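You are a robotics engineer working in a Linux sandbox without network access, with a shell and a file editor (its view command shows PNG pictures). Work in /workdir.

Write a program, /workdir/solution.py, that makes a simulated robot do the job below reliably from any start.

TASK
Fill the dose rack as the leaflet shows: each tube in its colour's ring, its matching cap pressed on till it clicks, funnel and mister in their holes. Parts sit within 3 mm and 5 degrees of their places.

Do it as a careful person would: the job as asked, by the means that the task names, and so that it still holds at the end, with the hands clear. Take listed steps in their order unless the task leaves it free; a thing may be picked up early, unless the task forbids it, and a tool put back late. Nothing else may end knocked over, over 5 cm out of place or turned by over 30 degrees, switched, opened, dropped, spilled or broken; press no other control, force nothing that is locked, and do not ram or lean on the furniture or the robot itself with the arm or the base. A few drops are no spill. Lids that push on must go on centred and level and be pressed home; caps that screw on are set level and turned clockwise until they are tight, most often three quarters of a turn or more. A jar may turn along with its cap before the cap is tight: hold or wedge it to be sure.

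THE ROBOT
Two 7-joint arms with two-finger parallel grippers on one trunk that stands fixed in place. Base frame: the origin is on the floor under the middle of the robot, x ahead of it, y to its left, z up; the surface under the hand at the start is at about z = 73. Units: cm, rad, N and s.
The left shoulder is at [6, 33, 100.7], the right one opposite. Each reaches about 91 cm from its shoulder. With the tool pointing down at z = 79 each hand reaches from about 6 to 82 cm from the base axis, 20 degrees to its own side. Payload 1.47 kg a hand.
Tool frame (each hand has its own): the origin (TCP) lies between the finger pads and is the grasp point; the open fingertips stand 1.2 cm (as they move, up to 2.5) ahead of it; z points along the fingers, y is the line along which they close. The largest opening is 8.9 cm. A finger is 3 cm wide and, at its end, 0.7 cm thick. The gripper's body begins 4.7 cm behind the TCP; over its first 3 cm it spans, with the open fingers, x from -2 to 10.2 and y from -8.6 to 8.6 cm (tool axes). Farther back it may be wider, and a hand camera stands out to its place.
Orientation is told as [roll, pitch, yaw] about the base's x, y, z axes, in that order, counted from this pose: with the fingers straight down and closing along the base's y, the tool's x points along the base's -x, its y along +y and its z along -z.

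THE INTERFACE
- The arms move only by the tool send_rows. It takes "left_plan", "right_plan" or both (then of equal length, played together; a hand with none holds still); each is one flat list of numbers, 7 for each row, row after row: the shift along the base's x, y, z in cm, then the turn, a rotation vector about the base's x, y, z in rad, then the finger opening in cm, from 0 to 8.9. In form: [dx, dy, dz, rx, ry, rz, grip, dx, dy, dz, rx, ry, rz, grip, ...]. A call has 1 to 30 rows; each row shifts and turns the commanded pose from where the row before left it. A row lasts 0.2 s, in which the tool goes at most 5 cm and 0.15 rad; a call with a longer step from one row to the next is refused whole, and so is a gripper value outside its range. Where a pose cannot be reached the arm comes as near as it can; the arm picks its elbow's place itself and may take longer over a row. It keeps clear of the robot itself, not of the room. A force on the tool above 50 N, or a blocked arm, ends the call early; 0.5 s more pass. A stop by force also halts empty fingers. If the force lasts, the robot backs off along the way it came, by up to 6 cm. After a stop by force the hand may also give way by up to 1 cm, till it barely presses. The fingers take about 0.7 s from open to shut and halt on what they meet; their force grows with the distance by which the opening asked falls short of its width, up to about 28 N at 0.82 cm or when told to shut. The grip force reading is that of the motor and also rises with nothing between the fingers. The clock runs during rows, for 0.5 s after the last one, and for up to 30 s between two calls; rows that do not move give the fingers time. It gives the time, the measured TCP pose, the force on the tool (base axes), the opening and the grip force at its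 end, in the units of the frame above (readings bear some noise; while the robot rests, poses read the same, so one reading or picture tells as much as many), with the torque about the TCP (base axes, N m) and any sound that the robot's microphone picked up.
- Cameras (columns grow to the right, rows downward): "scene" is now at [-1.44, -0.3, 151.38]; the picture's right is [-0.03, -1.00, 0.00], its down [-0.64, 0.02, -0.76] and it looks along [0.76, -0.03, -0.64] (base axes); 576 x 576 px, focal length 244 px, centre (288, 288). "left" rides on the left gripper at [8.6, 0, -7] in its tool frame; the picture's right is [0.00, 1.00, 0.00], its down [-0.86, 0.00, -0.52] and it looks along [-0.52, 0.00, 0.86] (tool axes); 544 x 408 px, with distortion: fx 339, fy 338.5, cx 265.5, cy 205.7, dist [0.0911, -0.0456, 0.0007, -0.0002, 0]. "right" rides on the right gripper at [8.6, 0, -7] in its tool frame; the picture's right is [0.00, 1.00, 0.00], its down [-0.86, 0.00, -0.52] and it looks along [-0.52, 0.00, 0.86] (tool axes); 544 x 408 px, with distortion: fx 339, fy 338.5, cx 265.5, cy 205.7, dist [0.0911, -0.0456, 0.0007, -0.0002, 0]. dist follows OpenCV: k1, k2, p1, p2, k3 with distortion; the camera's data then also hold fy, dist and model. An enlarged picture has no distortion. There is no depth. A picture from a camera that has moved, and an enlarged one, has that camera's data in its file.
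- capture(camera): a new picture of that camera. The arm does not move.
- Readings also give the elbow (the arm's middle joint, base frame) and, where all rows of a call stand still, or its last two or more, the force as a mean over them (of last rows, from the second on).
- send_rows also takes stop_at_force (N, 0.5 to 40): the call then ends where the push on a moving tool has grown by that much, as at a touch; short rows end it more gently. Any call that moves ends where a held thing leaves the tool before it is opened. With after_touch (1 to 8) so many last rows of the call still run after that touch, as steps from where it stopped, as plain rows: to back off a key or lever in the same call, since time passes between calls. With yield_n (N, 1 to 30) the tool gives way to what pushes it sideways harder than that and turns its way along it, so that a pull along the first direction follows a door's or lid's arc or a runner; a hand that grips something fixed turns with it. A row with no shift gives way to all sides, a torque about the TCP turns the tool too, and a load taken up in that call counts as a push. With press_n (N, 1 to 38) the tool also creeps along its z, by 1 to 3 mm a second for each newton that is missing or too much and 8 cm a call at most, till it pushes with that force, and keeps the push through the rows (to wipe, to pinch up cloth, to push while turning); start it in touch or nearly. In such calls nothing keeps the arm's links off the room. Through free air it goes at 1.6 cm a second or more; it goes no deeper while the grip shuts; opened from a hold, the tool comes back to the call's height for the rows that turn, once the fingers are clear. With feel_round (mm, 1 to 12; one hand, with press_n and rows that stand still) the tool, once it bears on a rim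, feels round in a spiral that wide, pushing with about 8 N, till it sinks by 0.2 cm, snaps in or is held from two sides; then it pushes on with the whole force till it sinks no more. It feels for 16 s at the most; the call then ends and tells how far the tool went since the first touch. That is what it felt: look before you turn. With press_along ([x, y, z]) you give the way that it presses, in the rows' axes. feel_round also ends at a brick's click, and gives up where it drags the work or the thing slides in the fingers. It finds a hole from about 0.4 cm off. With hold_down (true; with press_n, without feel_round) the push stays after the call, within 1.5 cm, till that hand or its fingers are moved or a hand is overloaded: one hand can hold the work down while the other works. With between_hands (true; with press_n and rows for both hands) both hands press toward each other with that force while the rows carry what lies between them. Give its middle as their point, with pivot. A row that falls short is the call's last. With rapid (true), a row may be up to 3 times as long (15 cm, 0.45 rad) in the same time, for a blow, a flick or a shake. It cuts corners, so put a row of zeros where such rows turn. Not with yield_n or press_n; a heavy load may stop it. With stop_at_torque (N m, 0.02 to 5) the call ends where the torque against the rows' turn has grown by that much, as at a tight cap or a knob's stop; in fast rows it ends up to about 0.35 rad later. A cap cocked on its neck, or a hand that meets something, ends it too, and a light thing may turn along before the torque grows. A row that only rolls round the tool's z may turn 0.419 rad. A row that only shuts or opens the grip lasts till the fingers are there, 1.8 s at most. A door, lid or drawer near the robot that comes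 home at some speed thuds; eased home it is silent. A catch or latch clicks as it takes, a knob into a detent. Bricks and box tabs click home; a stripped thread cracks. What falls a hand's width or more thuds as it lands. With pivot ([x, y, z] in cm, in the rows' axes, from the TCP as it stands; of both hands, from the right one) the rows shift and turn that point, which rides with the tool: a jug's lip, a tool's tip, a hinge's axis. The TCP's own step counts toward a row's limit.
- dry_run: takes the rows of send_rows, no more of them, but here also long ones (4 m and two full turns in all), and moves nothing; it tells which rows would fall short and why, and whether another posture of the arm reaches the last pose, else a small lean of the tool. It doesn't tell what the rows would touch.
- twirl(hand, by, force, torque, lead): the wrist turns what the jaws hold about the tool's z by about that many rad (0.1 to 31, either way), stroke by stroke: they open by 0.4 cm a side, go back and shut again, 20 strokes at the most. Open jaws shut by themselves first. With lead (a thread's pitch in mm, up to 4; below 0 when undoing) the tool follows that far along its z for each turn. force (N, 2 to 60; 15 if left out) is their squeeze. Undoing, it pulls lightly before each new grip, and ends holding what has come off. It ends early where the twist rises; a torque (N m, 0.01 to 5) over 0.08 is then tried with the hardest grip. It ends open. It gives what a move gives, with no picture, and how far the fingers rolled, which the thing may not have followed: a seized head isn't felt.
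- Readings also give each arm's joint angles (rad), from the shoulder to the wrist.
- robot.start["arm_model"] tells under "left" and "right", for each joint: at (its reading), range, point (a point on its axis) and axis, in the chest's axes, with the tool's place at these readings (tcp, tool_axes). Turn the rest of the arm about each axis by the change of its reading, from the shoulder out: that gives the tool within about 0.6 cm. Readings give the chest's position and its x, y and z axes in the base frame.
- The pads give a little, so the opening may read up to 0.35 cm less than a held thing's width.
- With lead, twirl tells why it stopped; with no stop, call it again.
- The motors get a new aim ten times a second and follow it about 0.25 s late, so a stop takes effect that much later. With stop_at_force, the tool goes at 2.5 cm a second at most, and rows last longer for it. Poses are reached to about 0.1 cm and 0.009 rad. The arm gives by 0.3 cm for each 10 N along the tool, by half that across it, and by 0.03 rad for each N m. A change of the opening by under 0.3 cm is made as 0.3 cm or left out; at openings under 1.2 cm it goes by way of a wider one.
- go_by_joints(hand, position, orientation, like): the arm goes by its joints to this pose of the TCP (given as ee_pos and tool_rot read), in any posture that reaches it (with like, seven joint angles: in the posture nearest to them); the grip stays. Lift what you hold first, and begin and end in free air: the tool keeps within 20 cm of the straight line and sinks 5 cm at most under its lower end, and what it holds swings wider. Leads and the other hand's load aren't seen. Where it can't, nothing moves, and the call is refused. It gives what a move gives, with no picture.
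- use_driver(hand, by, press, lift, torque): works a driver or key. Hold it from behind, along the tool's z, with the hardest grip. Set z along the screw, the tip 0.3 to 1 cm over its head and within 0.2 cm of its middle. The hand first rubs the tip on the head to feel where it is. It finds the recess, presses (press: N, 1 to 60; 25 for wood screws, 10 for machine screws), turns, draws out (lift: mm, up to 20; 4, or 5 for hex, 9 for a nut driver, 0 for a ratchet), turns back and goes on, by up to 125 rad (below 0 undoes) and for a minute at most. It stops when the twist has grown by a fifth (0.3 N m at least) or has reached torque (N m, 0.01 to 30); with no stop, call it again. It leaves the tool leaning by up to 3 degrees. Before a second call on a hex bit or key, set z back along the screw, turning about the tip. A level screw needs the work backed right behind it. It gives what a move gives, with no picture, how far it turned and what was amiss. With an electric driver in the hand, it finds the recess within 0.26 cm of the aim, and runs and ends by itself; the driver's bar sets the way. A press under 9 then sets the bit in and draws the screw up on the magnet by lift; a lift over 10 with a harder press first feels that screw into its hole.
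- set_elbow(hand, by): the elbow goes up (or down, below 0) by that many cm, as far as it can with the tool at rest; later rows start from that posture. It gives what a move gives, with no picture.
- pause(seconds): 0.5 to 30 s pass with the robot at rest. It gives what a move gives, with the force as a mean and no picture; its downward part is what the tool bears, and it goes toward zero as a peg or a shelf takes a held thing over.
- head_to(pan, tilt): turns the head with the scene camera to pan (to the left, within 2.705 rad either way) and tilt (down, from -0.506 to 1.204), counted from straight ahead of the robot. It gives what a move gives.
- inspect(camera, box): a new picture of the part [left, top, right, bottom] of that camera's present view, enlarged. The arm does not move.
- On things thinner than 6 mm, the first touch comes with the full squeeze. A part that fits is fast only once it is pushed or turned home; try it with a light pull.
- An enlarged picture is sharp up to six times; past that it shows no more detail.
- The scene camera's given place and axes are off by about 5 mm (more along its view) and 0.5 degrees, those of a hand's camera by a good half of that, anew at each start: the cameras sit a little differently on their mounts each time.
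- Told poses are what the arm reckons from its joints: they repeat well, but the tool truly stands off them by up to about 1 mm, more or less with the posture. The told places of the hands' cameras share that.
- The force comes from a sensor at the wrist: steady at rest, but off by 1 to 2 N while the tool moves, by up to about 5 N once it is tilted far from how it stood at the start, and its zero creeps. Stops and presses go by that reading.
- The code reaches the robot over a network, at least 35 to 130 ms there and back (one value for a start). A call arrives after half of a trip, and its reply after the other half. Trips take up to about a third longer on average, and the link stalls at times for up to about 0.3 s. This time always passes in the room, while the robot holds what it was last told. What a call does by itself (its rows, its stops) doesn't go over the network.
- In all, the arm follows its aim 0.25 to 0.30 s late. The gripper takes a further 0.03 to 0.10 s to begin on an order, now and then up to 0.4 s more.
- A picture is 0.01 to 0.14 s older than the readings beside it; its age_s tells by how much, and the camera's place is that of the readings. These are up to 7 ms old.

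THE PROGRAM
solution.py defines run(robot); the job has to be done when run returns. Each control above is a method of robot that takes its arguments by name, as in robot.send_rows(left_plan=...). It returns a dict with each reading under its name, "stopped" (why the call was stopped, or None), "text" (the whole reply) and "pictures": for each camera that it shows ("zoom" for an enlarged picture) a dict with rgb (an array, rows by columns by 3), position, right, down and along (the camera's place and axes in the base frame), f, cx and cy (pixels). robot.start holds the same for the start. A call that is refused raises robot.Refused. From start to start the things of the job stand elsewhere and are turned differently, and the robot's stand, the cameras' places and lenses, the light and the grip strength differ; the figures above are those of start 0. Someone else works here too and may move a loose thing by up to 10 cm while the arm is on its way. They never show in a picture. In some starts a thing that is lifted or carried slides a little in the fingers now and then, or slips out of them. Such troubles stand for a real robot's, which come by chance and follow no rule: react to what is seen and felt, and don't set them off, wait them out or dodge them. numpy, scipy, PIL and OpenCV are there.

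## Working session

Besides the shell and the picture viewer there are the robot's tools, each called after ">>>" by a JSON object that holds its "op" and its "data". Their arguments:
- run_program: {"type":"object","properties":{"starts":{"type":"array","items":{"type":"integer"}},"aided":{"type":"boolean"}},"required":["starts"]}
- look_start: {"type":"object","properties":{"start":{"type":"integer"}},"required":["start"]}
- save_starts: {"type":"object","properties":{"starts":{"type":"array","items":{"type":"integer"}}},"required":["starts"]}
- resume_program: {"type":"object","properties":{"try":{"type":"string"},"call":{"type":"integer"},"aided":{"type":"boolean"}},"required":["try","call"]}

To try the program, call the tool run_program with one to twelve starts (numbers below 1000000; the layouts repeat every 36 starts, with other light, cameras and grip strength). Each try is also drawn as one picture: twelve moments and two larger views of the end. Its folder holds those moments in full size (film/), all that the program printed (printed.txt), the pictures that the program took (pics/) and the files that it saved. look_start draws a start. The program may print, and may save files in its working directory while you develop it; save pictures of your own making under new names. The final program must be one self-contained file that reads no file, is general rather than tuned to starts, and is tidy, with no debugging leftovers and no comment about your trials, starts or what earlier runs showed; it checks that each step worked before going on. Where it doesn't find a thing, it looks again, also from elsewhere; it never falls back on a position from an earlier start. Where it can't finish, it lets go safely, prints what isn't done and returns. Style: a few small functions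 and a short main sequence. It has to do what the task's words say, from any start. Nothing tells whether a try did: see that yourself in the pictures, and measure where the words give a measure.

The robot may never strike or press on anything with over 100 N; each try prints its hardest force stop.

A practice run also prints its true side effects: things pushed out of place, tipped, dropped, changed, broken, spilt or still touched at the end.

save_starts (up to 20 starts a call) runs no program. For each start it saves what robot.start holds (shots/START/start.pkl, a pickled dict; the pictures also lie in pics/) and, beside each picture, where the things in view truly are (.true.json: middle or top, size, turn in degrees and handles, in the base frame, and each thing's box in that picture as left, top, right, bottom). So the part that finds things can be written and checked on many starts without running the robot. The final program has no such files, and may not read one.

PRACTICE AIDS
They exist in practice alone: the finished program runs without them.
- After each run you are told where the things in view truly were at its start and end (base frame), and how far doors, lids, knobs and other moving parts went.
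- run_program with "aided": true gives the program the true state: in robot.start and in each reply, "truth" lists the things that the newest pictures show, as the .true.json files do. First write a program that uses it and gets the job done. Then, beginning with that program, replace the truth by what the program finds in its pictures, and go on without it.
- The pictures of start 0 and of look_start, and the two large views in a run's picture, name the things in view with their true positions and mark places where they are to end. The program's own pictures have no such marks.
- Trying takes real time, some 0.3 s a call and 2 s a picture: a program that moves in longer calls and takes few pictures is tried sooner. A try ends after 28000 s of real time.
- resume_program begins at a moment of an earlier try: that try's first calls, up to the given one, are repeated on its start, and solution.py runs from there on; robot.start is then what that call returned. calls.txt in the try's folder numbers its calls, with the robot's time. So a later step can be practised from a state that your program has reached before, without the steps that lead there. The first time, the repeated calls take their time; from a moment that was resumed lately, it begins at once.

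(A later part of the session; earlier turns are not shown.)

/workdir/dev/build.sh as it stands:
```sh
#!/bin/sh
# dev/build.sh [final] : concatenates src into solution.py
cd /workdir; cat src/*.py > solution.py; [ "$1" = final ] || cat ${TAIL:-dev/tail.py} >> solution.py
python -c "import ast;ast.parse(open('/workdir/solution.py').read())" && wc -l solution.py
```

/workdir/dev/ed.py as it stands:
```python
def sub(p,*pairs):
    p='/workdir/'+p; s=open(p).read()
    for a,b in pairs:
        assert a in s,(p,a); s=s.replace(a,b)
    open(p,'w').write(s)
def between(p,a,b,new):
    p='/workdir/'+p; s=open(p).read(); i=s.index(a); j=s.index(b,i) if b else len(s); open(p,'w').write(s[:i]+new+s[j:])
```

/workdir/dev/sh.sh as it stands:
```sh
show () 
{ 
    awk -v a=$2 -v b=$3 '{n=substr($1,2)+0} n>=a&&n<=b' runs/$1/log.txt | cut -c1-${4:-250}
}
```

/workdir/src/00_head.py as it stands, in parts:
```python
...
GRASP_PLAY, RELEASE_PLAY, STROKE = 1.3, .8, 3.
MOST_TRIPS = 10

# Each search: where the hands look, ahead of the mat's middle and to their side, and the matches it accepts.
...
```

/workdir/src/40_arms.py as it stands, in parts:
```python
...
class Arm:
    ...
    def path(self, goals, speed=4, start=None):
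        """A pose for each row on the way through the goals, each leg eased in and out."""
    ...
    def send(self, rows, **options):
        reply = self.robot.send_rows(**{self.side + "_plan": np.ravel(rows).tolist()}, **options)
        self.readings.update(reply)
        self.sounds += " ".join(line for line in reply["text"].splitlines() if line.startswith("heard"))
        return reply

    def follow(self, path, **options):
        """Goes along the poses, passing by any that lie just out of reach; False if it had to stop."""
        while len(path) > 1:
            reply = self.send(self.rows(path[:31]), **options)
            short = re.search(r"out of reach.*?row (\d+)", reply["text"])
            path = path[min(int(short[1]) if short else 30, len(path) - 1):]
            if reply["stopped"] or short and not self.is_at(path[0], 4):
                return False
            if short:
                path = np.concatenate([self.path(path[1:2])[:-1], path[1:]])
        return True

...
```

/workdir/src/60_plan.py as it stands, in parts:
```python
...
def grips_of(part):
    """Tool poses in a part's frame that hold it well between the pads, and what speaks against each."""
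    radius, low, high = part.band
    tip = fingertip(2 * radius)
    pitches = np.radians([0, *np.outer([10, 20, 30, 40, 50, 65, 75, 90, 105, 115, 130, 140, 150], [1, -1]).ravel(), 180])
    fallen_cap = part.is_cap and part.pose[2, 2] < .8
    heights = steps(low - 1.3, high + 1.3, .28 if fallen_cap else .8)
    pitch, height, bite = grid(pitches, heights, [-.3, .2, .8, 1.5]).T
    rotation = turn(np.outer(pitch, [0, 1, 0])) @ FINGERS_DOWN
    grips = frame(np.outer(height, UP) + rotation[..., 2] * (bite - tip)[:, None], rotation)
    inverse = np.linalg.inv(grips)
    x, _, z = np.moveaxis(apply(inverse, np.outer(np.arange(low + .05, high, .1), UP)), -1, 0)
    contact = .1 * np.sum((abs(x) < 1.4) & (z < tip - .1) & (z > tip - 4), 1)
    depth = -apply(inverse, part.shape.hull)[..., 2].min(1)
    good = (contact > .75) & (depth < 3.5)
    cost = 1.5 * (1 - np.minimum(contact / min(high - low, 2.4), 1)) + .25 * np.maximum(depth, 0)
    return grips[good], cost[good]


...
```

```bash
cd /workdir && . dev/sh.sh; show 023_start245 158 167 170 | grep -v "rack\|seat"; cat > dev/t_press.py <<'E'
import glob,re,sys,collections,numpy as np
rows=[]
for pre in sys.argv[1:]:
  for d in sorted(glob.glob(f'runs/{pre}*')):
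    L=open(d+'/log.txt').read().splitlines(); cur=[]; cap=False; out=[]
    for l in L:
        if 'TRIP' in l: cap=' cap ' in l; cur=[]
        m=re.search(r"'press_n': (\d+)",l)
        if m: cur.append(m[1]+('*' if 'snap' in l else ''))
        m=re.search(r'INSERT (\w+) gap (\S+)',l)
        if m and cap: out.append(f"{cur[-1] if cur else 0}/{-float(m[2]):.1f}"+('' if m[1]=='True' else 'FAIL')); cur=[]
    print(d[5:],' '.join(out))
E
python dev/t_press.py 018 022 023
```

```text
[158 t325 r576]   grip True [-0.11 -0.08  2.84] tilt180.0 az-177 0.72 | [-0.36 -0.08  3.01] tilt177.7 az-1 0.74 |
[160 t328 r581]    send r {'stop_at_force': 4}  [64.63, -6.76, 87.22] F [-0.2, -0.2, 0.1] o 3.8 []
[161 t328 r582]   grip True [-0.14 -0.03  2.91] tilt179.8 az3 0.73 | [-0.24 -0.03  2.98] tilt178.8 az1 0.75 |
[162 t331 r587]    send r {'stop_at_force': 4} STOP [64.66, -6.69, 85.93] F [-0.2, -0.2, 0.3] o 3.8 []
[163 t333 r592]    send r {'press_n': 16}  [64.69, -6.64, 85.94] F [-5.7, -2.1, 15.9] o 3.8 []
[164 t335 r598]    send r {'press_n': 27}  [64.8, -6.49, 85.9] F [-9.1, -2.5, 26.8] o 3.8 []
[165 t338 r605]    send r {'press_n': 38}  [64.86, -6.43, 84.9] F [-10.9, -3.7, 31.7] o 3.8 ['heard: snap']
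[165 t338 r605]   INSERT True gap -1.05 [64.85 -6.26 82.  ] tilt0.9 az-105
018_start157 16*/0.1 16*/0.1 27*/0.2 27*/0.1 27*/0.0 16*/0.0 27*/0.1 27*/0.1
018_start163 16*/0.0 16*/0.0 27*/0.1 16*/0.1 27*/0.1 27*/0.2 16*/0.1 16*/0.1
018_start166 27*/0.2 27*/0.1 16*/0.1 27*/0.0 27*/0.0 16*/0.1 16*/0.0 27*/0.0
018_start170 16*/0.1 27*/0.1 16*/0.1 27*/0.2 16*/0.1 27*/0.1 16*/-0.0 16*/0.0
018_start171 16*/-0.0 27*/0.1 16*/0.1 16*/0.1 27*/0.1 27*/0.2 27*/0.3 16*/0.6
018_start172 16*/0.1 16*/0.1 27*/0.2 16*/0.1 16*/0.1 27*/0.0 27*/0.0 27*/0.1
018_start174 27*/0.1 16*/0.1 27*/0.2 27*/0.0 16*/0.0 16*/0.0 16*/0.1
018_start175 16*/-0.1 27*/0.1 27*/0.1 27*/0.1 16*/0.1 27*/0.1 16*/0.0 27*/0.1
022_start216 16*/0.1 27*/0.0 16*/0.1 27*/0.1 27*/0.1 16*/0.0 16*/0.1 27*/0.1
022_start225 16*/0.1 27*/0.1 27*/0.1 27*/0.1 16*/0.1 27*/0.1 16*/0.1 27*/0.1
022_start226 16*/0.1 16*/0.1 16*/0.4 27*/0.6 27*/0.1 27*/0.1 27*/0.0 27*/0.1
022_start227 16*/0.1 16*/0.1 27*/0.1 27*/0.1 27*/0.1 27*/0.1 27*/0.1 27*/0.0
022_start230 16*/0.2 27*/0.1 16*/0.1 27*/0.1 16*/0.1 27*/0.1 27*/0.1 27*/0.1
022_start231 27*/0.1 16*/0.1 16*/0.1 27*/0.1 27*/0.1 16*/0.0 27*/0.2 27*/0.1
022_start233 16*/0.3 16*/0.1 27*/0.1 27*/0.1 16*/0.0 27*/0.1 27*/0.1 27*/0.1
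022_start239 27*/0.1 16*/0.1 27*/0.1 27*/0.1 16*/0.0 27*/0.1 16*/0.1 16*/0.0
023_start235 27*/0.1 27*/0.0 16*/0.1 27*/0.0 16*/0.1 27*/0.2 16*/0.0 16*/0.0
023_start240 16*/0.1 27*/0.1 27*/0.1 16*/0.1 16*/0.0 16*/0.0 16/0.0 16*/0.1
023_start245 27*/0.1 16*/0.1 38*/1.1 27*/0.1 27*/0.1 16*/0.2 16/0.3 16*/0.1
023_start246 27*/0.1 27*/0.1 27*/0.1 27*/0.1 27*/0.1 27*/0.1 27*/0.0 27*/0.1
023_start247 27*/-0.0 27*/0.1 27*/0.1 16*/0.0 27*/0.1 27*/0.1 27*/0.1 27*/0.1
023_start248 27*/0.1 16*/0.1 16*/0.1 27*/0.1 16*/0.1 27*/0.1 27*/0.1 27*/0.1
023_start250 16*/0.0 27*/0.1 16*/0.1 27*/0.1 27*/0.1 27*/0.1 16*/0.3 27*/0.7
023_start251 16*/0.1 16*/0.1 16*/0.1 27*/0.1 16*/0.1 27*/0.1 27*/0.1 16*/0.2
```

```bash
cd /workdir && grep -l REFUSED runs/0[12]*/log.txt; python - <<'E'
import pickle,glob,numpy as np
ms=[];mr=[]
for f in sorted(glob.glob('runs/01[458]*/replies.pkl')+glob.glob('runs/02*/replies.pkl')):
    st,L=pickle.load(open(f,'rb'))[:2]
    for nm,kw,rep in L:
        if nm=='send_rows':
            r=np.array(kw.get('left_plan') or kw.get('right_plan')).reshape(-1,7)
            ms.append(np.linalg.norm(r[:,:3],axis=1).max()); mr.append(np.linalg.norm(r[:,3:6],axis=1).max())
print(len(ms),np.sort(ms)[-8:].round(2),np.sort(mr)[-8:].round(4))
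E
awk 'length>120{print FILENAME": "FNR": "length}' src/*.py; python -m pyflakes --version 2>/dev/null
```

```text
9047 [4. 4. 4. 4. 4. 4. 4. 4.] [0.1449 0.1449 0.1449 0.1449 0.1449 0.1449 0.1449 0.1449]
src/60_plan.py: 37: 121
```

```bash
cd /workdir && cat > /tmp/e8.py <<'E'
exec(open('/workdir/dev/ed.py').read())
sub('src/60_plan.py',
('''    pitches = np.radians([0, *np.outer([10, 20, 30, 40, 50, 65, 75, 90, 105, 115, 130, 140, 150], [1, -1]).ravel(), 180])
''','''    pitches = np.radians([0, *np.outer(GRIP_PITCHES, [1, -1]).ravel(), 180])
'''))
sub('src/00_head.py',
('''MOST_TRIPS = 10
''','''GRIP_PITCHES = (10, 20, 30, 40, 50, 65, 75, 90, 105, 115, 130, 140, 150)    # degrees off a part's axis
MOST_TRIPS = 10
'''))
sub('src/40_arms.py',
('''            reply = self.send(self.rows(path[:31]), **options)
''','''            try:
                reply = self.send(self.rows(path[:31]), **options)
            except self.robot.Refused:
                return False
'''))
E
python /tmp/e8.py; dev/build.sh final; cat > dev/lint.py <<'E'
import ast,re,collections
s=open('/workdir/solution.py').read(); t=ast.parse(s)
words=collections.Counter(re.findall(r'[A-Za-z_]\w*',s))
names=set()
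for n in ast.walk(t):
    if isinstance(n,(ast.FunctionDef,ast.ClassDef)): names.add(n.name)
    if isinstance(n,ast.alias): names.add((n.asname or n.name).split('.')[0])
    if isinstance(n,ast.Name) and isinstance(n.ctx,ast.Store): names.add(n.id)
    if isinstance(n,ast.Attribute) and isinstance(n.ctx,ast.Store): names.add(n.attr)
print('unused',[n for n in names if words[n]<2])
for f in ast.walk(t):
    if isinstance(f,ast.FunctionDef):
        st={n.id for n in ast.walk(f) if isinstance(n,ast.Name) and isinstance(n.ctx,ast.Store)}|{a.arg for a in f.args.args}
        ld={n.id for n in ast.walk(f) if isinstance(n,ast.Name) and isinstance(n.ctx,ast.Load)}
        if st-ld-{'_','self'}: print(f.name,st-ld-{'_','self'})
        if f.end_lineno-f.lineno>26: print('long',f.name,f.end_lineno-f.lineno)
print([i+1 for i,l in enumerate(s.splitlines()) if len(l)>120])
E
python dev/lint.py; dev/build.sh
```

```text
1650 solution.py
unused []
edges {'eye'}
skin {'eye'}
long calibrate 34
[]
1729 solution.py
```

>>> {"op": "run_program", "data": {"starts": [257,258,265,273,277,272,255,253,280,285]}}

```text
start 257: the program ran to its end; ended at 958 s after 491 calls; force stops 0; side effects: none; picture: runs/024_start257/film.png
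truly, at the start (base frame, cm): walnut dose rack middle [56.5, 2.5, 75.7], turned -90.0 degrees; red dose tube middle [71.1, -17.1, 78.2], turned 126.0 degrees; yellow dose tube middle [70.4, -2.1, 78.2], turned 170.0 degrees; blue dose tube middle [82.4, -23.0, 74.8], turned -2.0 degrees; pink dose tube middle [72.1, 11.6, 78.2], turned 141.0 degrees; green dose tube middle [65.0, 48.4, 77.2], turned -171.0 degrees; purple dose tube middle [81.6, -17.4, 74.8], turned 86.0 degrees; orange dose tube middle [72.2, -9.8, 78.2], turned -72.0 degrees; white dose tube middle [63.2, 35.0, 78.2], turned -136.0 degrees; bean funnel middle [66.0, -37.7, 76.8], turned 60.0 degrees; bean mister middle [63.6, 42.5, 77.8], turned -37.0 degrees; red tube cap middle [46.3, 36.0, 75.0], turned 158.0 degrees; yellow tube cap middle [39.9, -17.5, 74.0], turned 113.0 degrees; blue tube cap middle [52.5, 37.4, 75.0], turned -93.0 degrees; pink tube cap middle [54.3, -35.3, 75.0], turned 50.0 degrees; green tube cap middle [46.9, -18.7, 75.0], turned -84.0 degrees
truly, at the end (base frame, cm): walnut dose rack middle [56.5, 2.5, 75.7], turned -90.0 degrees; red dose tube middle [53.6, 14.1, 79.5], turned 41.0 degrees; yellow dose tube middle [53.6, 8.4, 79.5], turned -160.0 degrees; blue dose tube middle [53.6, 2.7, 79.5], turned -49.0 degrees; pink dose tube middle [53.6, -3.0, 79.5], turned 14.0 degrees; green dose tube middle [59.6, 14.1, 79.5], turned 90.0 degrees; purple dose tube middle [59.6, 8.4, 79.5], turned -81.0 degrees; orange dose tube middle [59.5, 2.6, 79.5], turned 22.0 degrees; white dose tube middle [59.6, -3.0, 79.5], turned -115.0 degrees; bean funnel middle [59.4, -9.1, 78.1], turned -72.0 degrees; bean mister middle [53.4, -9.1, 79.1], turned -120.0 degrees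; red tube cap middle [53.6, 14.1, 84.0], turned 105.0 degrees; yellow tube cap middle [53.6, 8.4, 84.0], turned 120.0 degrees; blue tube cap middle [53.6, 2.7, 84.0], turned 172.0 degrees; pink tube cap middle [53.6, -3.0, 84.0], turned 42.0 degrees; green tube cap middle [59.6, 14.1, 84.0], turned -116.0 degrees
The rack is filled.

start 258: the program ran to its end; ended at 55 s after 32 calls; force stops 0; side effects: none; picture: runs/024_start258/film.png
truly, at the start (base frame, cm): walnut dose rack middle [55.8, 6.8, 75.7], turned -85.0 degrees; red dose tube middle [69.7, -19.9, 78.2], turned -33.0 degrees; yellow dose tube middle [71.9, 6.6, 78.2], turned -76.0 degrees; blue dose tube middle [66.2, -26.1, 78.2], turned -138.0 degrees; pink dose tube middle [78.4, 7.4, 78.2], turned 139.0 degrees; green dose tube middle [70.6, 49.7, 74.8], turned -178.0 degrees; purple dose tube middle [77.8, -23.2, 78.2], turned -143.0 degrees; orange dose tube middle [75.2, -9.1, 78.2], turned -84.0 degrees; white dose tube middle [71.9, 34.2, 78.2], turned -17.0 degrees; bean funnel middle [74.9, -43.9, 75.1], turned -176.0 degrees; bean mister middle [77.9, 30.7, 77.8], turned 18.0 degrees; red tube cap middle [53.5, 41.5, 75.0], turned 127.0 degrees; yellow tube cap middle [47.8, -26.4, 74.0], turned 109.0 degrees; blue tube cap middle [46.8, 37.5, 74.0], turned -61.0 degrees; pink tube cap middle [57.2, -30.3, 75.0], turned 57.0 degrees; green tube cap middle [51.5, -20.1, 75.0], turned -155.0 degrees
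truly, at the end (base frame, cm): walnut dose rack middle [55.8, 6.8, 75.7], turned -85.0 degrees; red dose tube middle [69.7, -19.9, 78.2], turned -33.0 degrees; yellow dose tube middle [71.9, 6.6, 78.2], turned -76.0 degrees; blue dose tube middle [66.2, -26.1, 78.2], turned -138.0 degrees; pink dose tube middle [78.4, 7.4, 78.2], turned 139.0 degrees; green dose tube middle [70.6, 49.7, 74.8], turned -178.0 degrees; purple dose tube middle [77.8, -23.2, 78.2], turned -143.0 degrees; orange dose tube middle [75.2, -9.1, 78.2], turned -84.0 degrees; white dose tube middle [71.9, 34.2, 78.2], turned -17.0 degrees; bean funnel middle [74.9, -43.9, 75.1], turned -176.0 degrees; bean mister middle [77.9, 30.7, 77.8], turned 18.0 degrees; red tube cap middle [53.5, 41.5, 75.0], turned 127.0 degrees; yellow tube cap middle [47.8, -26.4, 74.0], turned 109.0 degrees; blue tube cap middle [46.8, 37.5, 74.0], turned -61.0 degrees; pink tube cap middle [57.2, -30.3, 75.0], turned 57.0 degrees; green tube cap middle [51.5, -20.1, 75.0], turned -155.0 degrees
Not done: white tube, orange tube, purple tube, green tube, white cap, orange cap, purple cap, green cap, pink tube, blue tube, yellow tube, red tube, pink cap, blue cap, yellow cap, red cap, mister, funnel

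start 265: the program ran to its end; ended at 801 s after 425 calls; force stops 0; side effects: none; picture: runs/024_start265/film.png
truly, at the start (base frame, cm): walnut dose rack middle [61.5, -7.5, 75.7], turned -90.0 degrees; red dose tube middle [80.2, -35.9, 78.2], turned 128.0 degrees; yellow dose tube middle [71.0, -14.5, 78.2], turned 4.0 degrees; blue dose tube middle [76.8, -27.5, 78.2], turned 152.0 degrees; pink dose tube middle [67.4, 14.7, 78.2], turned 44.0 degrees; green dose tube middle [85.4, 24.3, 77.2], turned 121.0 degrees; purple dose tube middle [76.4, -20.4, 78.2], turned -2.0 degrees; orange dose tube middle [87.7, -27.0, 74.8], turned 91.0 degrees; white dose tube middle [71.6, 26.0, 78.2], turned 127.0 degrees; bean funnel middle [72.4, -46.4, 76.8], turned 142.0 degrees; bean mister middle [78.0, 25.5, 77.8], turned 99.0 degrees; red tube cap middle [57.2, 31.2, 75.0], turned -65.0 degrees; yellow tube cap middle [51.9, -30.4, 75.0], turned -40.0 degrees; blue tube cap middle [48.7, 28.6, 74.5], turned 134.0 degrees; pink tube cap middle [60.7, -27.5, 75.0], turned 140.0 degrees; green tube cap middle [47.9, -41.7, 74.0], turned -8.0 degrees
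truly, at the end (base frame, cm): walnut dose rack middle [61.5, -7.5, 75.7], turned -90.0 degrees; red dose tube middle [58.6, 4.1, 79.5], turned -171.0 degrees; yellow dose tube middle [58.6, -1.5, 79.5], turned 91.0 degrees; blue dose tube middle [58.6, -7.3, 79.5], turned 116.0 degrees; pink dose tube middle [58.6, -12.9, 79.5], turned -68.0 degrees; green dose tube middle [64.6, 4.2, 79.5], turned 75.0 degrees; purple dose tube middle [64.6, -1.5, 79.5], turned 41.0 degrees; orange dose tube middle [64.6, -7.3, 79.5], turned -23.0 degrees; white dose tube middle [64.6, -12.9, 79.5], turned 18.0 degrees; bean funnel middle [64.4, -19.1, 78.1], turned -24.0 degrees; bean mister middle [58.3, -19.2, 79.1], turned 24.0 degrees; red tube cap middle [58.6, 4.1, 84.0], turned 147.0 degrees; yellow tube cap middle [58.6, -1.5, 84.0], turned 55.0 degrees; blue tube cap middle [58.6, -7.3, 84.0], turned 94.0 degrees; pink tube cap middle [58.6, -12.9, 84.0], turned -125.0 degrees; green tube cap middle [64.6, 4.2, 84.0], turned -101.0 degrees
The rack is filled.

start 273: the program ran to its end; ended at 771 s after 419 calls; force stops 0; side effects: none; picture: runs/024_start273/film.png
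truly, at the start (base frame, cm): walnut dose rack middle [50.1, -14.1, 75.3], turned 4.0 degrees; red dose tube middle [70.0, -41.2, 78.2], turned -85.0 degrees; yellow dose tube middle [70.4, 3.1, 78.2], turned -31.0 degrees; blue dose tube middle [71.9, -26.5, 78.2], turned -41.0 degrees; pink dose tube middle [63.2, 11.9, 78.2], turned -49.0 degrees; green dose tube middle [59.6, 20.4, 78.2], turned 155.0 degrees; purple dose tube middle [83.4, -40.5, 74.8], turned 88.0 degrees; orange dose tube middle [62.4, -40.5, 78.2], turned -42.0 degrees; white dose tube middle [71.4, 22.4, 78.2], turned -116.0 degrees; bean funnel middle [70.9, -52.7, 76.8], turned -117.0 degrees; bean mister middle [66.9, 33.5, 74.1], turned -177.0 degrees; red tube cap middle [52.9, 11.6, 75.0], turned 54.0 degrees; yellow tube cap middle [49.6, -50.6, 75.0], turned 152.0 degrees; blue tube cap middle [40.7, 13.9, 74.0], turned -41.0 degrees; pink tube cap middle [46.4, -43.0, 75.0], turned 77.0 degrees; green tube cap middle [56.7, -34.0, 75.0], turned -90.0 degrees
truly, at the end (base frame, cm): walnut dose rack middle [50.1, -14.1, 75.3], turned 4.0 degrees; red dose tube middle [38.6, -17.9, 78.6], turned -134.0 degrees; yellow dose tube middle [44.3, -17.5, 78.8], turned 47.0 degrees; blue dose tube middle [50.0, -17.1, 79.0], turned -44.0 degrees; pink dose tube middle [55.6, -16.7, 79.2], turned -28.0 degrees; green dose tube middle [38.1, -11.9, 78.6], turned -143.0 degrees; purple dose tube middle [43.9, -11.4, 78.8], turned 74.0 degrees; orange dose tube middle [49.6, -11.0, 79.0], turned -67.0 degrees; white dose tube middle [55.3, -10.7, 79.2], turned 3.0 degrees; bean funnel middle [61.5, -10.5, 78.1], turned 52.0 degrees; bean mister middle [61.8, -16.6, 79.0], turned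 105.0 degrees; red tube cap middle [38.4, -17.9, 83.1], turned 73.0 degrees; yellow tube cap middle [44.1, -17.5, 83.3], turned 161.0 degrees; blue tube cap middle [49.8, -17.1, 83.5], turned -73.0 degrees; pink tube cap middle [55.5, -16.7, 83.7], turned 133.0 degrees; green tube cap middle [38.0, -11.9, 83.1], turned -133.0 degrees
The rack is filled.

start 277: the program ran to its end; ended at 854 s after 439 calls; force stops 0; side effects: none; picture: runs/024_start277/film.png
truly, at the start (base frame, cm): walnut dose rack middle [56.5, 2.5, 75.7], turned -90.0 degrees; red dose tube middle [67.2, -11.2, 78.2], turned 47.0 degrees; yellow dose tube middle [67.4, 17.1, 78.2], turned -97.0 degrees; blue dose tube middle [82.0, -13.4, 74.8], turned 95.0 degrees; pink dose tube middle [68.7, 8.9, 78.2], turned 72.0 degrees; green dose tube middle [66.9, 40.4, 78.2], turned -54.0 degrees; purple dose tube middle [57.5, -26.4, 78.2], turned -45.0 degrees; orange dose tube middle [74.0, -11.1, 78.2], turned 57.0 degrees; white dose tube middle [67.6, 29.0, 78.2], turned 136.0 degrees; bean funnel middle [70.7, -32.4, 76.8], turned -91.0 degrees; bean mister middle [65.7, 34.8, 77.8], turned -124.0 degrees; red tube cap middle [56.7, 24.0, 75.0], turned -90.0 degrees; yellow tube cap middle [50.4, -33.1, 75.0], turned 147.0 degrees; blue tube cap middle [49.7, 39.1, 75.0], turned 73.0 degrees; pink tube cap middle [41.1, -18.4, 74.0], turned -109.0 degrees; green tube cap middle [49.5, -19.9, 75.0], turned -93.0 degrees
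truly, at the end (base frame, cm): walnut dose rack middle [56.5, 2.5, 75.7], turned -90.0 degrees; red dose tube middle [53.5, 14.0, 79.5], turned 140.0 degrees; yellow dose tube middle [53.5, 8.4, 79.5], turned -34.0 degrees; blue dose tube middle [53.5, 2.6, 79.5], turned -111.0 degrees; pink dose tube middle [53.5, -3.1, 79.5], turned 81.0 degrees; green dose tube middle [59.6, 14.0, 79.5], turned 148.0 degrees; purple dose tube middle [59.6, 8.4, 79.5], turned -58.0 degrees; orange dose tube middle [59.5, 2.6, 79.5], turned 118.0 degrees; white dose tube middle [59.6, -2.9, 79.5], turned 70.0 degrees; bean funnel middle [59.3, -9.1, 78.1], turned 114.0 degrees; bean mister middle [53.4, -9.2, 79.1], turned 145.0 degrees; red tube cap middle [53.5, 14.0, 84.0], turned 110.0 degrees; yellow tube cap middle [53.5, 8.4, 84.0], turned -136.0 degrees; blue tube cap middle [53.5, 2.6, 84.0], turned -62.0 degrees; pink tube cap middle [53.5, -3.1, 84.0], turned 119.0 degrees; green tube cap middle [59.6, 14.0, 84.0], turned -53.0 degrees
The rack is filled.

start 272: the program ran to its end; ended at 939 s after 476 calls; force stops 0; side effects: none; picture: runs/024_start272/film.png
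truly, at the start (base frame, cm): walnut dose rack middle [56.5, 2.5, 75.7], turned -90.0 degrees; red dose tube middle [82.4, -15.5, 74.8], turned 0.0 degrees; yellow dose tube middle [65.8, 23.4, 78.2], turned -109.0 degrees; blue dose tube middle [82.1, -22.3, 74.8], turned 0.0 degrees; pink dose tube middle [70.3, 10.5, 78.2], turned -114.0 degrees; green dose tube middle [73.0, 28.2, 78.2], turned 58.0 degrees; purple dose tube middle [70.2, -13.3, 78.2], turned -148.0 degrees; orange dose tube middle [67.4, -20.5, 78.2], turned 59.0 degrees; white dose tube middle [70.2, 37.2, 78.2], turned -177.0 degrees; bean funnel middle [64.3, -38.8, 76.8], turned -165.0 degrees; bean mister middle [80.8, 34.0, 74.1], turned -90.0 degrees; red tube cap middle [48.8, 41.7, 75.0], turned -167.0 degrees; yellow tube cap middle [42.1, -27.9, 74.0], turned -88.0 degrees; blue tube cap middle [40.5, 19.8, 74.0], turned 147.0 degrees; pink tube cap middle [56.9, -25.3, 75.0], turned 66.0 degrees; green tube cap middle [48.5, -36.5, 75.0], turned 67.0 degrees
truly, at the end (base frame, cm): walnut dose rack middle [56.5, 2.5, 75.7], turned -90.0 degrees; red dose tube middle [53.6, 14.1, 79.5], turned 11.0 degrees; yellow dose tube middle [53.6, 8.4, 79.5], turned 151.0 degrees; blue dose tube middle [53.6, 2.7, 79.5], turned -34.0 degrees; pink dose tube middle [53.6, -2.9, 79.5], turned -53.0 degrees; green dose tube middle [59.6, 14.1, 79.5], turned -65.0 degrees; purple dose tube middle [59.6, 8.5, 79.5], turned -76.0 degrees; orange dose tube middle [59.6, 2.6, 79.5], turned 174.0 degrees; white dose tube middle [59.6, -3.1, 79.5], turned 137.0 degrees; bean funnel middle [59.4, -9.1, 78.1], turned 70.0 degrees; bean mister middle [53.4, -9.2, 79.1], turned 142.0 degrees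; red tube cap middle [53.6, 14.1, 84.0], turned 5.0 degrees; yellow tube cap middle [53.6, 8.4, 84.0], turned 46.0 degrees; blue tube cap middle [53.6, 2.7, 84.0], turned 60.0 degrees; pink tube cap middle [53.6, -2.9, 84.0], turned 66.0 degrees; green tube cap middle [59.6, 14.1, 84.0], turned -112.0 degrees
The rack is filled.

start 255: the program ran to its end; ended at 712 s after 393 calls; force stops 0; side effects: none; picture: runs/024_start255/film.png
truly, at the start (base frame, cm): walnut dose rack middle [56.5, -2.5, 75.7], turned -90.0 degrees; red dose tube middle [62.9, -30.2, 78.2], turned 102.0 degrees; yellow dose tube middle [73.9, -0.9, 78.2], turned 179.0 degrees; blue dose tube middle [61.4, -22.8, 78.2], turned -159.0 degrees; pink dose tube middle [72.6, 4.3, 78.2], turned -83.0 degrees; green dose tube middle [66.4, 39.2, 78.2], turned 173.0 degrees; purple dose tube middle [75.2, -21.8, 78.2], turned -178.0 degrees; orange dose tube middle [71.4, -15.1, 78.2], turned 106.0 degrees; white dose tube middle [69.6, 26.5, 78.2], turned 150.0 degrees; bean funnel middle [70.9, -39.3, 76.8], turned 162.0 degrees; bean mister middle [61.5, 43.9, 76.8], turned 109.0 degrees; red tube cap middle [47.1, 36.2, 75.0], turned 1.0 degrees; yellow tube cap middle [50.4, -39.3, 75.0], turned 153.0 degrees; blue tube cap middle [55.8, 34.8, 75.0], turned -8.0 degrees; pink tube cap middle [48.7, -30.4, 75.0], turned -128.0 degrees; green tube cap middle [41.5, -37.8, 74.0], turned 146.0 degrees
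truly, at the end (base frame, cm): walnut dose rack middle [56.5, -2.5, 75.7], turned -90.0 degrees; red dose tube middle [53.6, 9.1, 79.5], turned 109.0 degrees; yellow dose tube middle [53.6, 3.4, 79.5], turned 62.0 degrees; blue dose tube middle [53.5, -2.3, 79.5], turned -30.0 degrees; pink dose tube middle [53.5, -8.0, 79.5], turned -56.0 degrees; green dose tube middle [59.6, 9.1, 79.5], turned 16.0 degrees; purple dose tube middle [59.6, 3.4, 79.5], turned -72.0 degrees; orange dose tube middle [59.6, -2.1, 79.5], turned 67.0 degrees; white dose tube middle [59.6, -7.9, 79.5], turned 112.0 degrees; bean funnel middle [59.4, -14.0, 78.1], turned -6.0 degrees; bean mister middle [53.4, -14.1, 79.1], turned -49.0 degrees; red tube cap middle [53.6, 9.1, 84.0], turned 39.0 degrees; yellow tube cap middle [53.6, 3.4, 84.0], turned -131.0 degrees; blue tube cap middle [53.5, -2.3, 84.0], turned -162.0 degrees; pink tube cap middle [53.5, -8.0, 84.0], turned -138.0 degrees; green tube cap middle [59.6, 9.1, 84.0], turned 61.0 degrees
The rack is filled.

start 253: the program ran to its end; ended at 883 s after 483 calls; force stops 0; side effects: none; picture: runs/024_start253/film.png
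truly, at the start (base frame, cm): walnut dose rack middle [54.8, -6.8, 75.3], turned 174.0 degrees; red dose tube middle [76.3, -11.4, 78.2], turned -72.0 degrees; yellow dose tube middle [73.4, 13.7, 78.2], turned 32.0 degrees; blue dose tube middle [77.5, -26.5, 78.2], turned -90.0 degrees; pink dose tube middle [66.1, 24.0, 78.2], turned 18.0 degrees; green dose tube middle [74.0, 37.2, 78.2], turned 173.0 degrees; purple dose tube middle [75.2, -17.1, 78.2], turned 77.0 degrees; orange dose tube middle [66.0, -20.7, 78.2], turned -96.0 degrees; white dose tube middle [69.9, 42.5, 78.2], turned -11.0 degrees; bean funnel middle [78.2, -34.7, 76.8], turned 145.0 degrees; bean mister middle [85.8, 36.8, 74.1], turned -92.0 degrees; red tube cap middle [56.8, 43.9, 75.0], turned -11.0 degrees; yellow tube cap middle [58.8, -35.3, 75.0], turned -1.0 degrees; blue tube cap middle [45.3, 26.2, 74.0], turned 79.0 degrees; pink tube cap middle [50.7, -32.7, 75.0], turned 127.0 degrees; green tube cap middle [60.0, -21.0, 75.0], turned 76.0 degrees
truly, at the end (base frame, cm): walnut dose rack middle [54.9, -6.8, 75.3], turned 174.0 degrees; yellow dose tube middle [61.0, -4.4, 79.2], turned -80.0 degrees; blue dose tube middle [55.3, -3.7, 79.0], turned -153.0 degrees; pink dose tube middle [49.6, -3.2, 78.8], turned -32.0 degrees; green dose tube middle [66.0, -10.8, 79.4], turned 92.0 degrees; purple dose tube middle [60.3, -10.4, 79.2], turned 8.0 degrees; orange dose tube middle [54.6, -9.8, 79.0], turned -58.0 degrees; white dose tube middle [49.0, -9.2, 78.8], turned -112.0 degrees; bean funnel middle [43.1, -8.3, 77.3], turned 105.0 degrees; bean mister middle [43.6, -2.4, 78.2], turned 70.0 degrees; red tube cap middle [66.4, -4.9, 83.9], turned 24.0 degrees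; yellow tube cap middle [60.8, -4.3, 83.7], turned 64.0 degrees; blue tube cap middle [55.1, -3.7, 83.5], turned 152.0 degrees; pink tube cap middle [49.4, -3.2, 83.3], turned 173.0 degrees; green tube cap middle [65.8, -10.8, 83.9], turned 92.0 degrees; purple tube cap middle [60.1, -10.3, 83.7], turned -4.0 degrees
The rack is filled.

start 280: the program ran to its end; ended at 1009 s after 527 calls; force stops 0; side effects: none; picture: runs/024_start280/film.png
truly, at the start (base frame, cm): walnut dose rack middle [59.5, 0.8, 75.7], turned -83.0 degrees; red dose tube middle [70.4, -19.8, 78.2], turned -9.0 degrees; yellow dose tube middle [66.6, 29.9, 78.2], turned -146.0 degrees; blue dose tube middle [88.0, -19.6, 74.8], turned 92.0 degrees; pink dose tube middle [72.8, 6.1, 78.2], turned 176.0 degrees; green dose tube middle [66.2, 39.2, 78.2], turned 155.0 degrees; purple dose tube middle [87.3, -12.2, 74.8], turned -88.0 degrees; orange dose tube middle [72.8, -4.2, 78.2], turned -156.0 degrees; white dose tube middle [75.2, 46.6, 78.2], turned 118.0 degrees; bean funnel middle [69.4, -33.6, 76.8], turned 155.0 degrees; bean mister middle [68.9, 54.1, 74.1], turned -3.0 degrees; red tube cap middle [55.1, 28.8, 75.0], turned 79.0 degrees; yellow tube cap middle [48.1, -26.9, 74.0], turned -79.0 degrees; blue tube cap middle [53.9, 39.4, 75.0], turned -6.0 degrees; pink tube cap middle [58.6, -20.7, 75.0], turned 161.0 degrees; green tube cap middle [48.0, -20.3, 74.0], turned 105.0 degrees
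truly, at the end (base frame, cm): walnut dose rack middle [59.5, 0.8, 75.7], turned -83.0 degrees; red dose tube middle [55.2, 11.9, 79.5], turned -10.0 degrees; yellow dose tube middle [55.9, 6.3, 79.5], turned 61.0 degrees; blue dose tube middle [56.6, 0.6, 79.5], turned 112.0 degrees; pink dose tube middle [57.2, -5.0, 79.5], turned -132.0 degrees; green dose tube middle [61.1, 12.6, 79.5], turned 42.0 degrees; purple dose tube middle [61.9, 7.0, 79.5], turned -63.0 degrees; orange dose tube middle [62.5, 1.3, 79.5], turned -104.0 degrees; white dose tube middle [63.3, -4.3, 79.5], turned 119.0 degrees; bean funnel middle [63.8, -10.4, 78.1], turned -131.0 degrees; bean mister middle [57.8, -11.0, 79.1], turned 141.0 degrees; red tube cap middle [55.2, 11.9, 84.0], turned -36.0 degrees; yellow tube cap middle [55.9, 6.3, 84.0], turned -140.0 degrees; blue tube cap middle [56.6, 0.6, 84.0], turned 161.0 degrees; pink tube cap middle [57.2, -5.0, 84.0], turned -147.0 degrees; green tube cap middle [61.1, 12.6, 84.0], turned 150.0 degrees
The rack is filled.

start 285: the program ran to its end; ended at 744 s after 398 calls; force stops 0; side effects: none; picture: runs/024_start285/film.png
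truly, at the start (base frame, cm): walnut dose rack middle [45.9, -10.5, 75.3], turned -93.0 degrees; red dose tube middle [66.5, -27.2, 78.2], turned 158.0 degrees; yellow dose tube middle [67.5, 16.2, 78.2], turned 106.0 degrees; blue dose tube middle [72.5, -29.6, 78.2], turned 124.0 degrees; pink dose tube middle [71.0, 3.9, 78.2], turned 33.0 degrees; green dose tube middle [70.3, 34.6, 78.2], turned -133.0 degrees; purple dose tube middle [82.2, -21.2, 74.8], turned -90.0 degrees; orange dose tube middle [69.2, -16.8, 78.2], turned 128.0 degrees; white dose tube middle [61.3, 28.3, 78.2], turned 158.0 degrees; bean funnel middle [72.0, -42.0, 76.8], turned 68.0 degrees; bean mister middle [68.8, 41.3, 76.8], turned 153.0 degrees; red tube cap middle [41.1, 30.4, 74.0], turned -20.0 degrees; yellow tube cap middle [53.1, -36.9, 75.0], turned 88.0 degrees; blue tube cap middle [55.4, 21.0, 75.0], turned 96.0 degrees; pink tube cap middle [41.5, -30.6, 74.0], turned -131.0 degrees; green tube cap middle [56.7, -24.0, 75.0], turned -90.0 degrees
truly, at the end (base frame, cm): walnut dose rack middle [45.9, -10.5, 75.3], turned -93.0 degrees; red dose tube middle [43.3, 1.4, 78.8], turned 154.0 degrees; yellow dose tube middle [42.9, -4.4, 78.8], turned -29.0 degrees; blue dose tube middle [42.6, -10.1, 78.8], turned -140.0 degrees; pink dose tube middle [42.3, -15.8, 78.8], turned -108.0 degrees; green dose tube middle [49.3, 1.0, 79.3], turned 70.0 degrees; purple dose tube middle [48.9, -4.8, 79.3], turned -150.0 degrees; orange dose tube middle [48.6, -10.4, 79.3], turned -124.0 degrees; white dose tube middle [48.3, -16.1, 79.3], turned -114.0 degrees; bean funnel middle [47.9, -22.3, 78.0], turned -85.0 degrees; bean mister middle [41.8, -21.9, 78.3], turned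 -6.0 degrees; red tube cap middle [42.9, 1.4, 83.3], turned 70.0 degrees; yellow tube cap middle [42.5, -4.3, 83.3], turned -165.0 degrees; blue tube cap middle [42.2, -10.1, 83.3], turned 6.0 degrees; pink tube cap middle [41.9, -15.8, 83.3], turned 114.0 degrees; green tube cap middle [48.9, 1.0, 83.8], turned 95.0 degrees
The rack is filled.
```

```bash
cd /workdir; cat runs/024_start258/log.txt | head -80; cat runs/024_start258/printed.txt | head -40; ls runs/024_start258; cat src/70_cell.py
```

```text
[3 t10 r9]    UNWIND right [-0.332, -0.524, -0.281, 2.356, -0.148, 1.29, -1.358]
[7 t12 r13]   rack s [55.92  6.28 77.08] tilt0.4 az-17 0.94
[7 t12 r13] mat False [66.1   1.84 73.99] tilt0.0 az44 rack [55.91  6.28 77.09] tilt0.4 az-16
[11 t14 r19]   rack s [55.91  6.26 77.07] tilt0.4 az-9 0.94
[11 t14 r19] mat True [65.12  2.23 74.  ] tilt0.0 az-34 rack [55.91  6.26 77.07] tilt0.4 az-9
[11 t14 r19] LEAFLET [91.38  9.62 86.19] tilt60.0 az179
[12 t14 r20]    dry every row is in reach
[15 t19 r26]    dry every row is in reach
[32 t55 r66]    UNWIND right [-0.222, -0.531, -0.377, 2.342, -0.19, 1.307, 0.33]
[32 t55 r66]   rack l [55.8   7.3  77.69] tilt0.4 az-69 0.9
[32 t55 r66]   rack l [55.84  6.42 77.7 ] tilt0.1 az138 0.89
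[32 t55 r67]   rack l [56.25  6.81 77.65] tilt0.5 az-138 0.88
[32 t55 r67]   rack r [56.11  6.55 77.98] tilt0.1 az-87 0.9
[32 t55 r67]   rack r [55.69  7.16 77.95] tilt0.1 az94 0.93
[32 t55 r67]   rack r [56.23  7.04 77.93] tilt0.1 az120 0.9
[32 t55 r67]   rack s [55.91  6.26 77.07] tilt0.4 az-9 0.94
[32 t55 r67] calibrated [55.84  6.84 77.52] tilt0.0 az39 misfit 0.69 {'scene': (array([-0.17,  0.15, -0.35]), array([ 4.48, -4.62, -7.43])), 'left': (array([0.13, 0.27, 0.28]), array([1.35, 6.17, 0.78])), 'right': (array([-0.03,  0.29,  0.55]), array([ 3.09, -1.27,  2.22]))}
[32 t55 r68] mat False [65.65  8.7  74.  ] tilt0.0 az176 rack [55.84  6.84 77.52] tilt0.0 az39
Not done: white tube, orange tube, purple tube, green tube, white cap, orange cap, purple cap, green cap, pink tube, blue tube, yellow tube, red tube, pink cap, blue cap, yellow cap, red cap, mister, funnel
calls.txt
film
film.png
log.txt
pics
printed.txt
replies.pkl
solution.py
# ---------------------------------------------------------------- getting about and looking

class Cell:
    """The robot at its bench: it gets about, and keeps what is known of the bench up to date."""

    def __init__(self, robot):
        self.robot, self.readings = robot, dict(robot.start)
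        self.arms = [Arm(robot, self.readings, side) for side in ("left", "right")]
        self.cameras, self.bench, self.scene = Cameras(robot), Bench(), None

    def travel(self, arm, goal):
        """Goes up, across over whatever may stand on the table, and down; False if it had to stop."""
        points = arm.points
        start, end = raised(np.array([arm.pose, goal]), points, OVER_ALL)
        for limit in (99, 72, 66, 60):
            inner = [shifted(pose, [min(limit - pose[0, 3], 0), 0, 0]) for pose in (start, end)]
            across = raised(arm.path([*inner, end], start=start), points, OVER_ALL)
            if self.bench.leaflet is None or self.bench.clear_of_leaflet(apply(across, points)):
                break
        return arm.follow(np.concatenate([arm.path([start]), across[1:], arm.path([goal], start=end)[1:]]))

    def park(self):
        for arm in self.arms:
            for _ in range(3):
                if arm.is_at(arm.park_pose(), 2):
                    arm.unwind()
                    break
                self.travel(arm, arm.park_pose())

    def look(self, arm):
        view = self.cameras.look(arm.side, self.scene)
        view.shade = HAND_SHADE
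        view.fingers = [apply(arm.pose, finger_points(arm.opening, fingertip(arm.opening), .25))]
        return view

    def look_round(self, targets, distance, count):
        """So many views of each of a hand's targets, for one hand after the other."""
        views = []
        for arm, points in zip(self.arms, targets):
            arm.grip = WIDE
            for point in points:
                for pose in viewpoints(Space(self.bench), arm, point, distance, count):
                    if arm.can_follow([pose]) and self.travel(arm, pose):
                        views.append(self.look(arm))
            self.park()
        return views

    def find_furnishings(self):
        """Finds the rack, the mat and the leaflet; the head turns a little for each new try."""
        for pan in (0, .15, -.15):
            self.readings.update(self.robot.head_to(pan=pan, tilt=.87))
            self.scene = self.cameras.look("scene")
            if self.bench.find_rack(self.scene) and self.bench.find_mat(self.scene):
                self.bench.find_leaflet(self.scene)
                return True
        return False

    def calibrate(self):
        """Shows the rack to all cameras till they agree on where it is."""
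        for _ in range(3):
            self.park()
            if not self.find_furnishings():
                return False
            views = [*self.look_round([[self.bench.rack[:3, 3]]] * 2, 26, 3), self.scene]
            rack, misfit = self.cameras.calibrate(views, [self.bench.rack_in(view, 1)[0] for view in views])
            if misfit < 2:
                self.bench.set_rack(rack)
                return self.bench.find_mat(self.scene)
            self.cameras.mounts = dict.fromkeys(self.cameras.mounts, np.eye(4))
        return False

    def survey(self):
        """Checks that everything is still where it was, and seeks what is not, ever more widely."""
        bench = self.bench
        self.park()
        self.scene = self.cameras.look("scene")
        if not (bench.track_rack(self.scene, .5) or self.find_furnishings()):
            return False
        bench.find_leaflet(self.scene)
        bench.forget(bench.gone(self.scene))
        for earlier, (spots, thresholds) in enumerate(SEARCHES):
            sought = [part for part in bench.parts.values() if part.pose is None and part.searches <= earlier]
            if sought:
                targets = [[np.array([bench.mat[0, 3] + x, y * arm.sign, TABLE]) for x, y in spots]
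                           for arm in self.arms]
                bench.find_parts([self.scene, *self.look_round(targets, 42, 1)], sought, thresholds)
        return True
```

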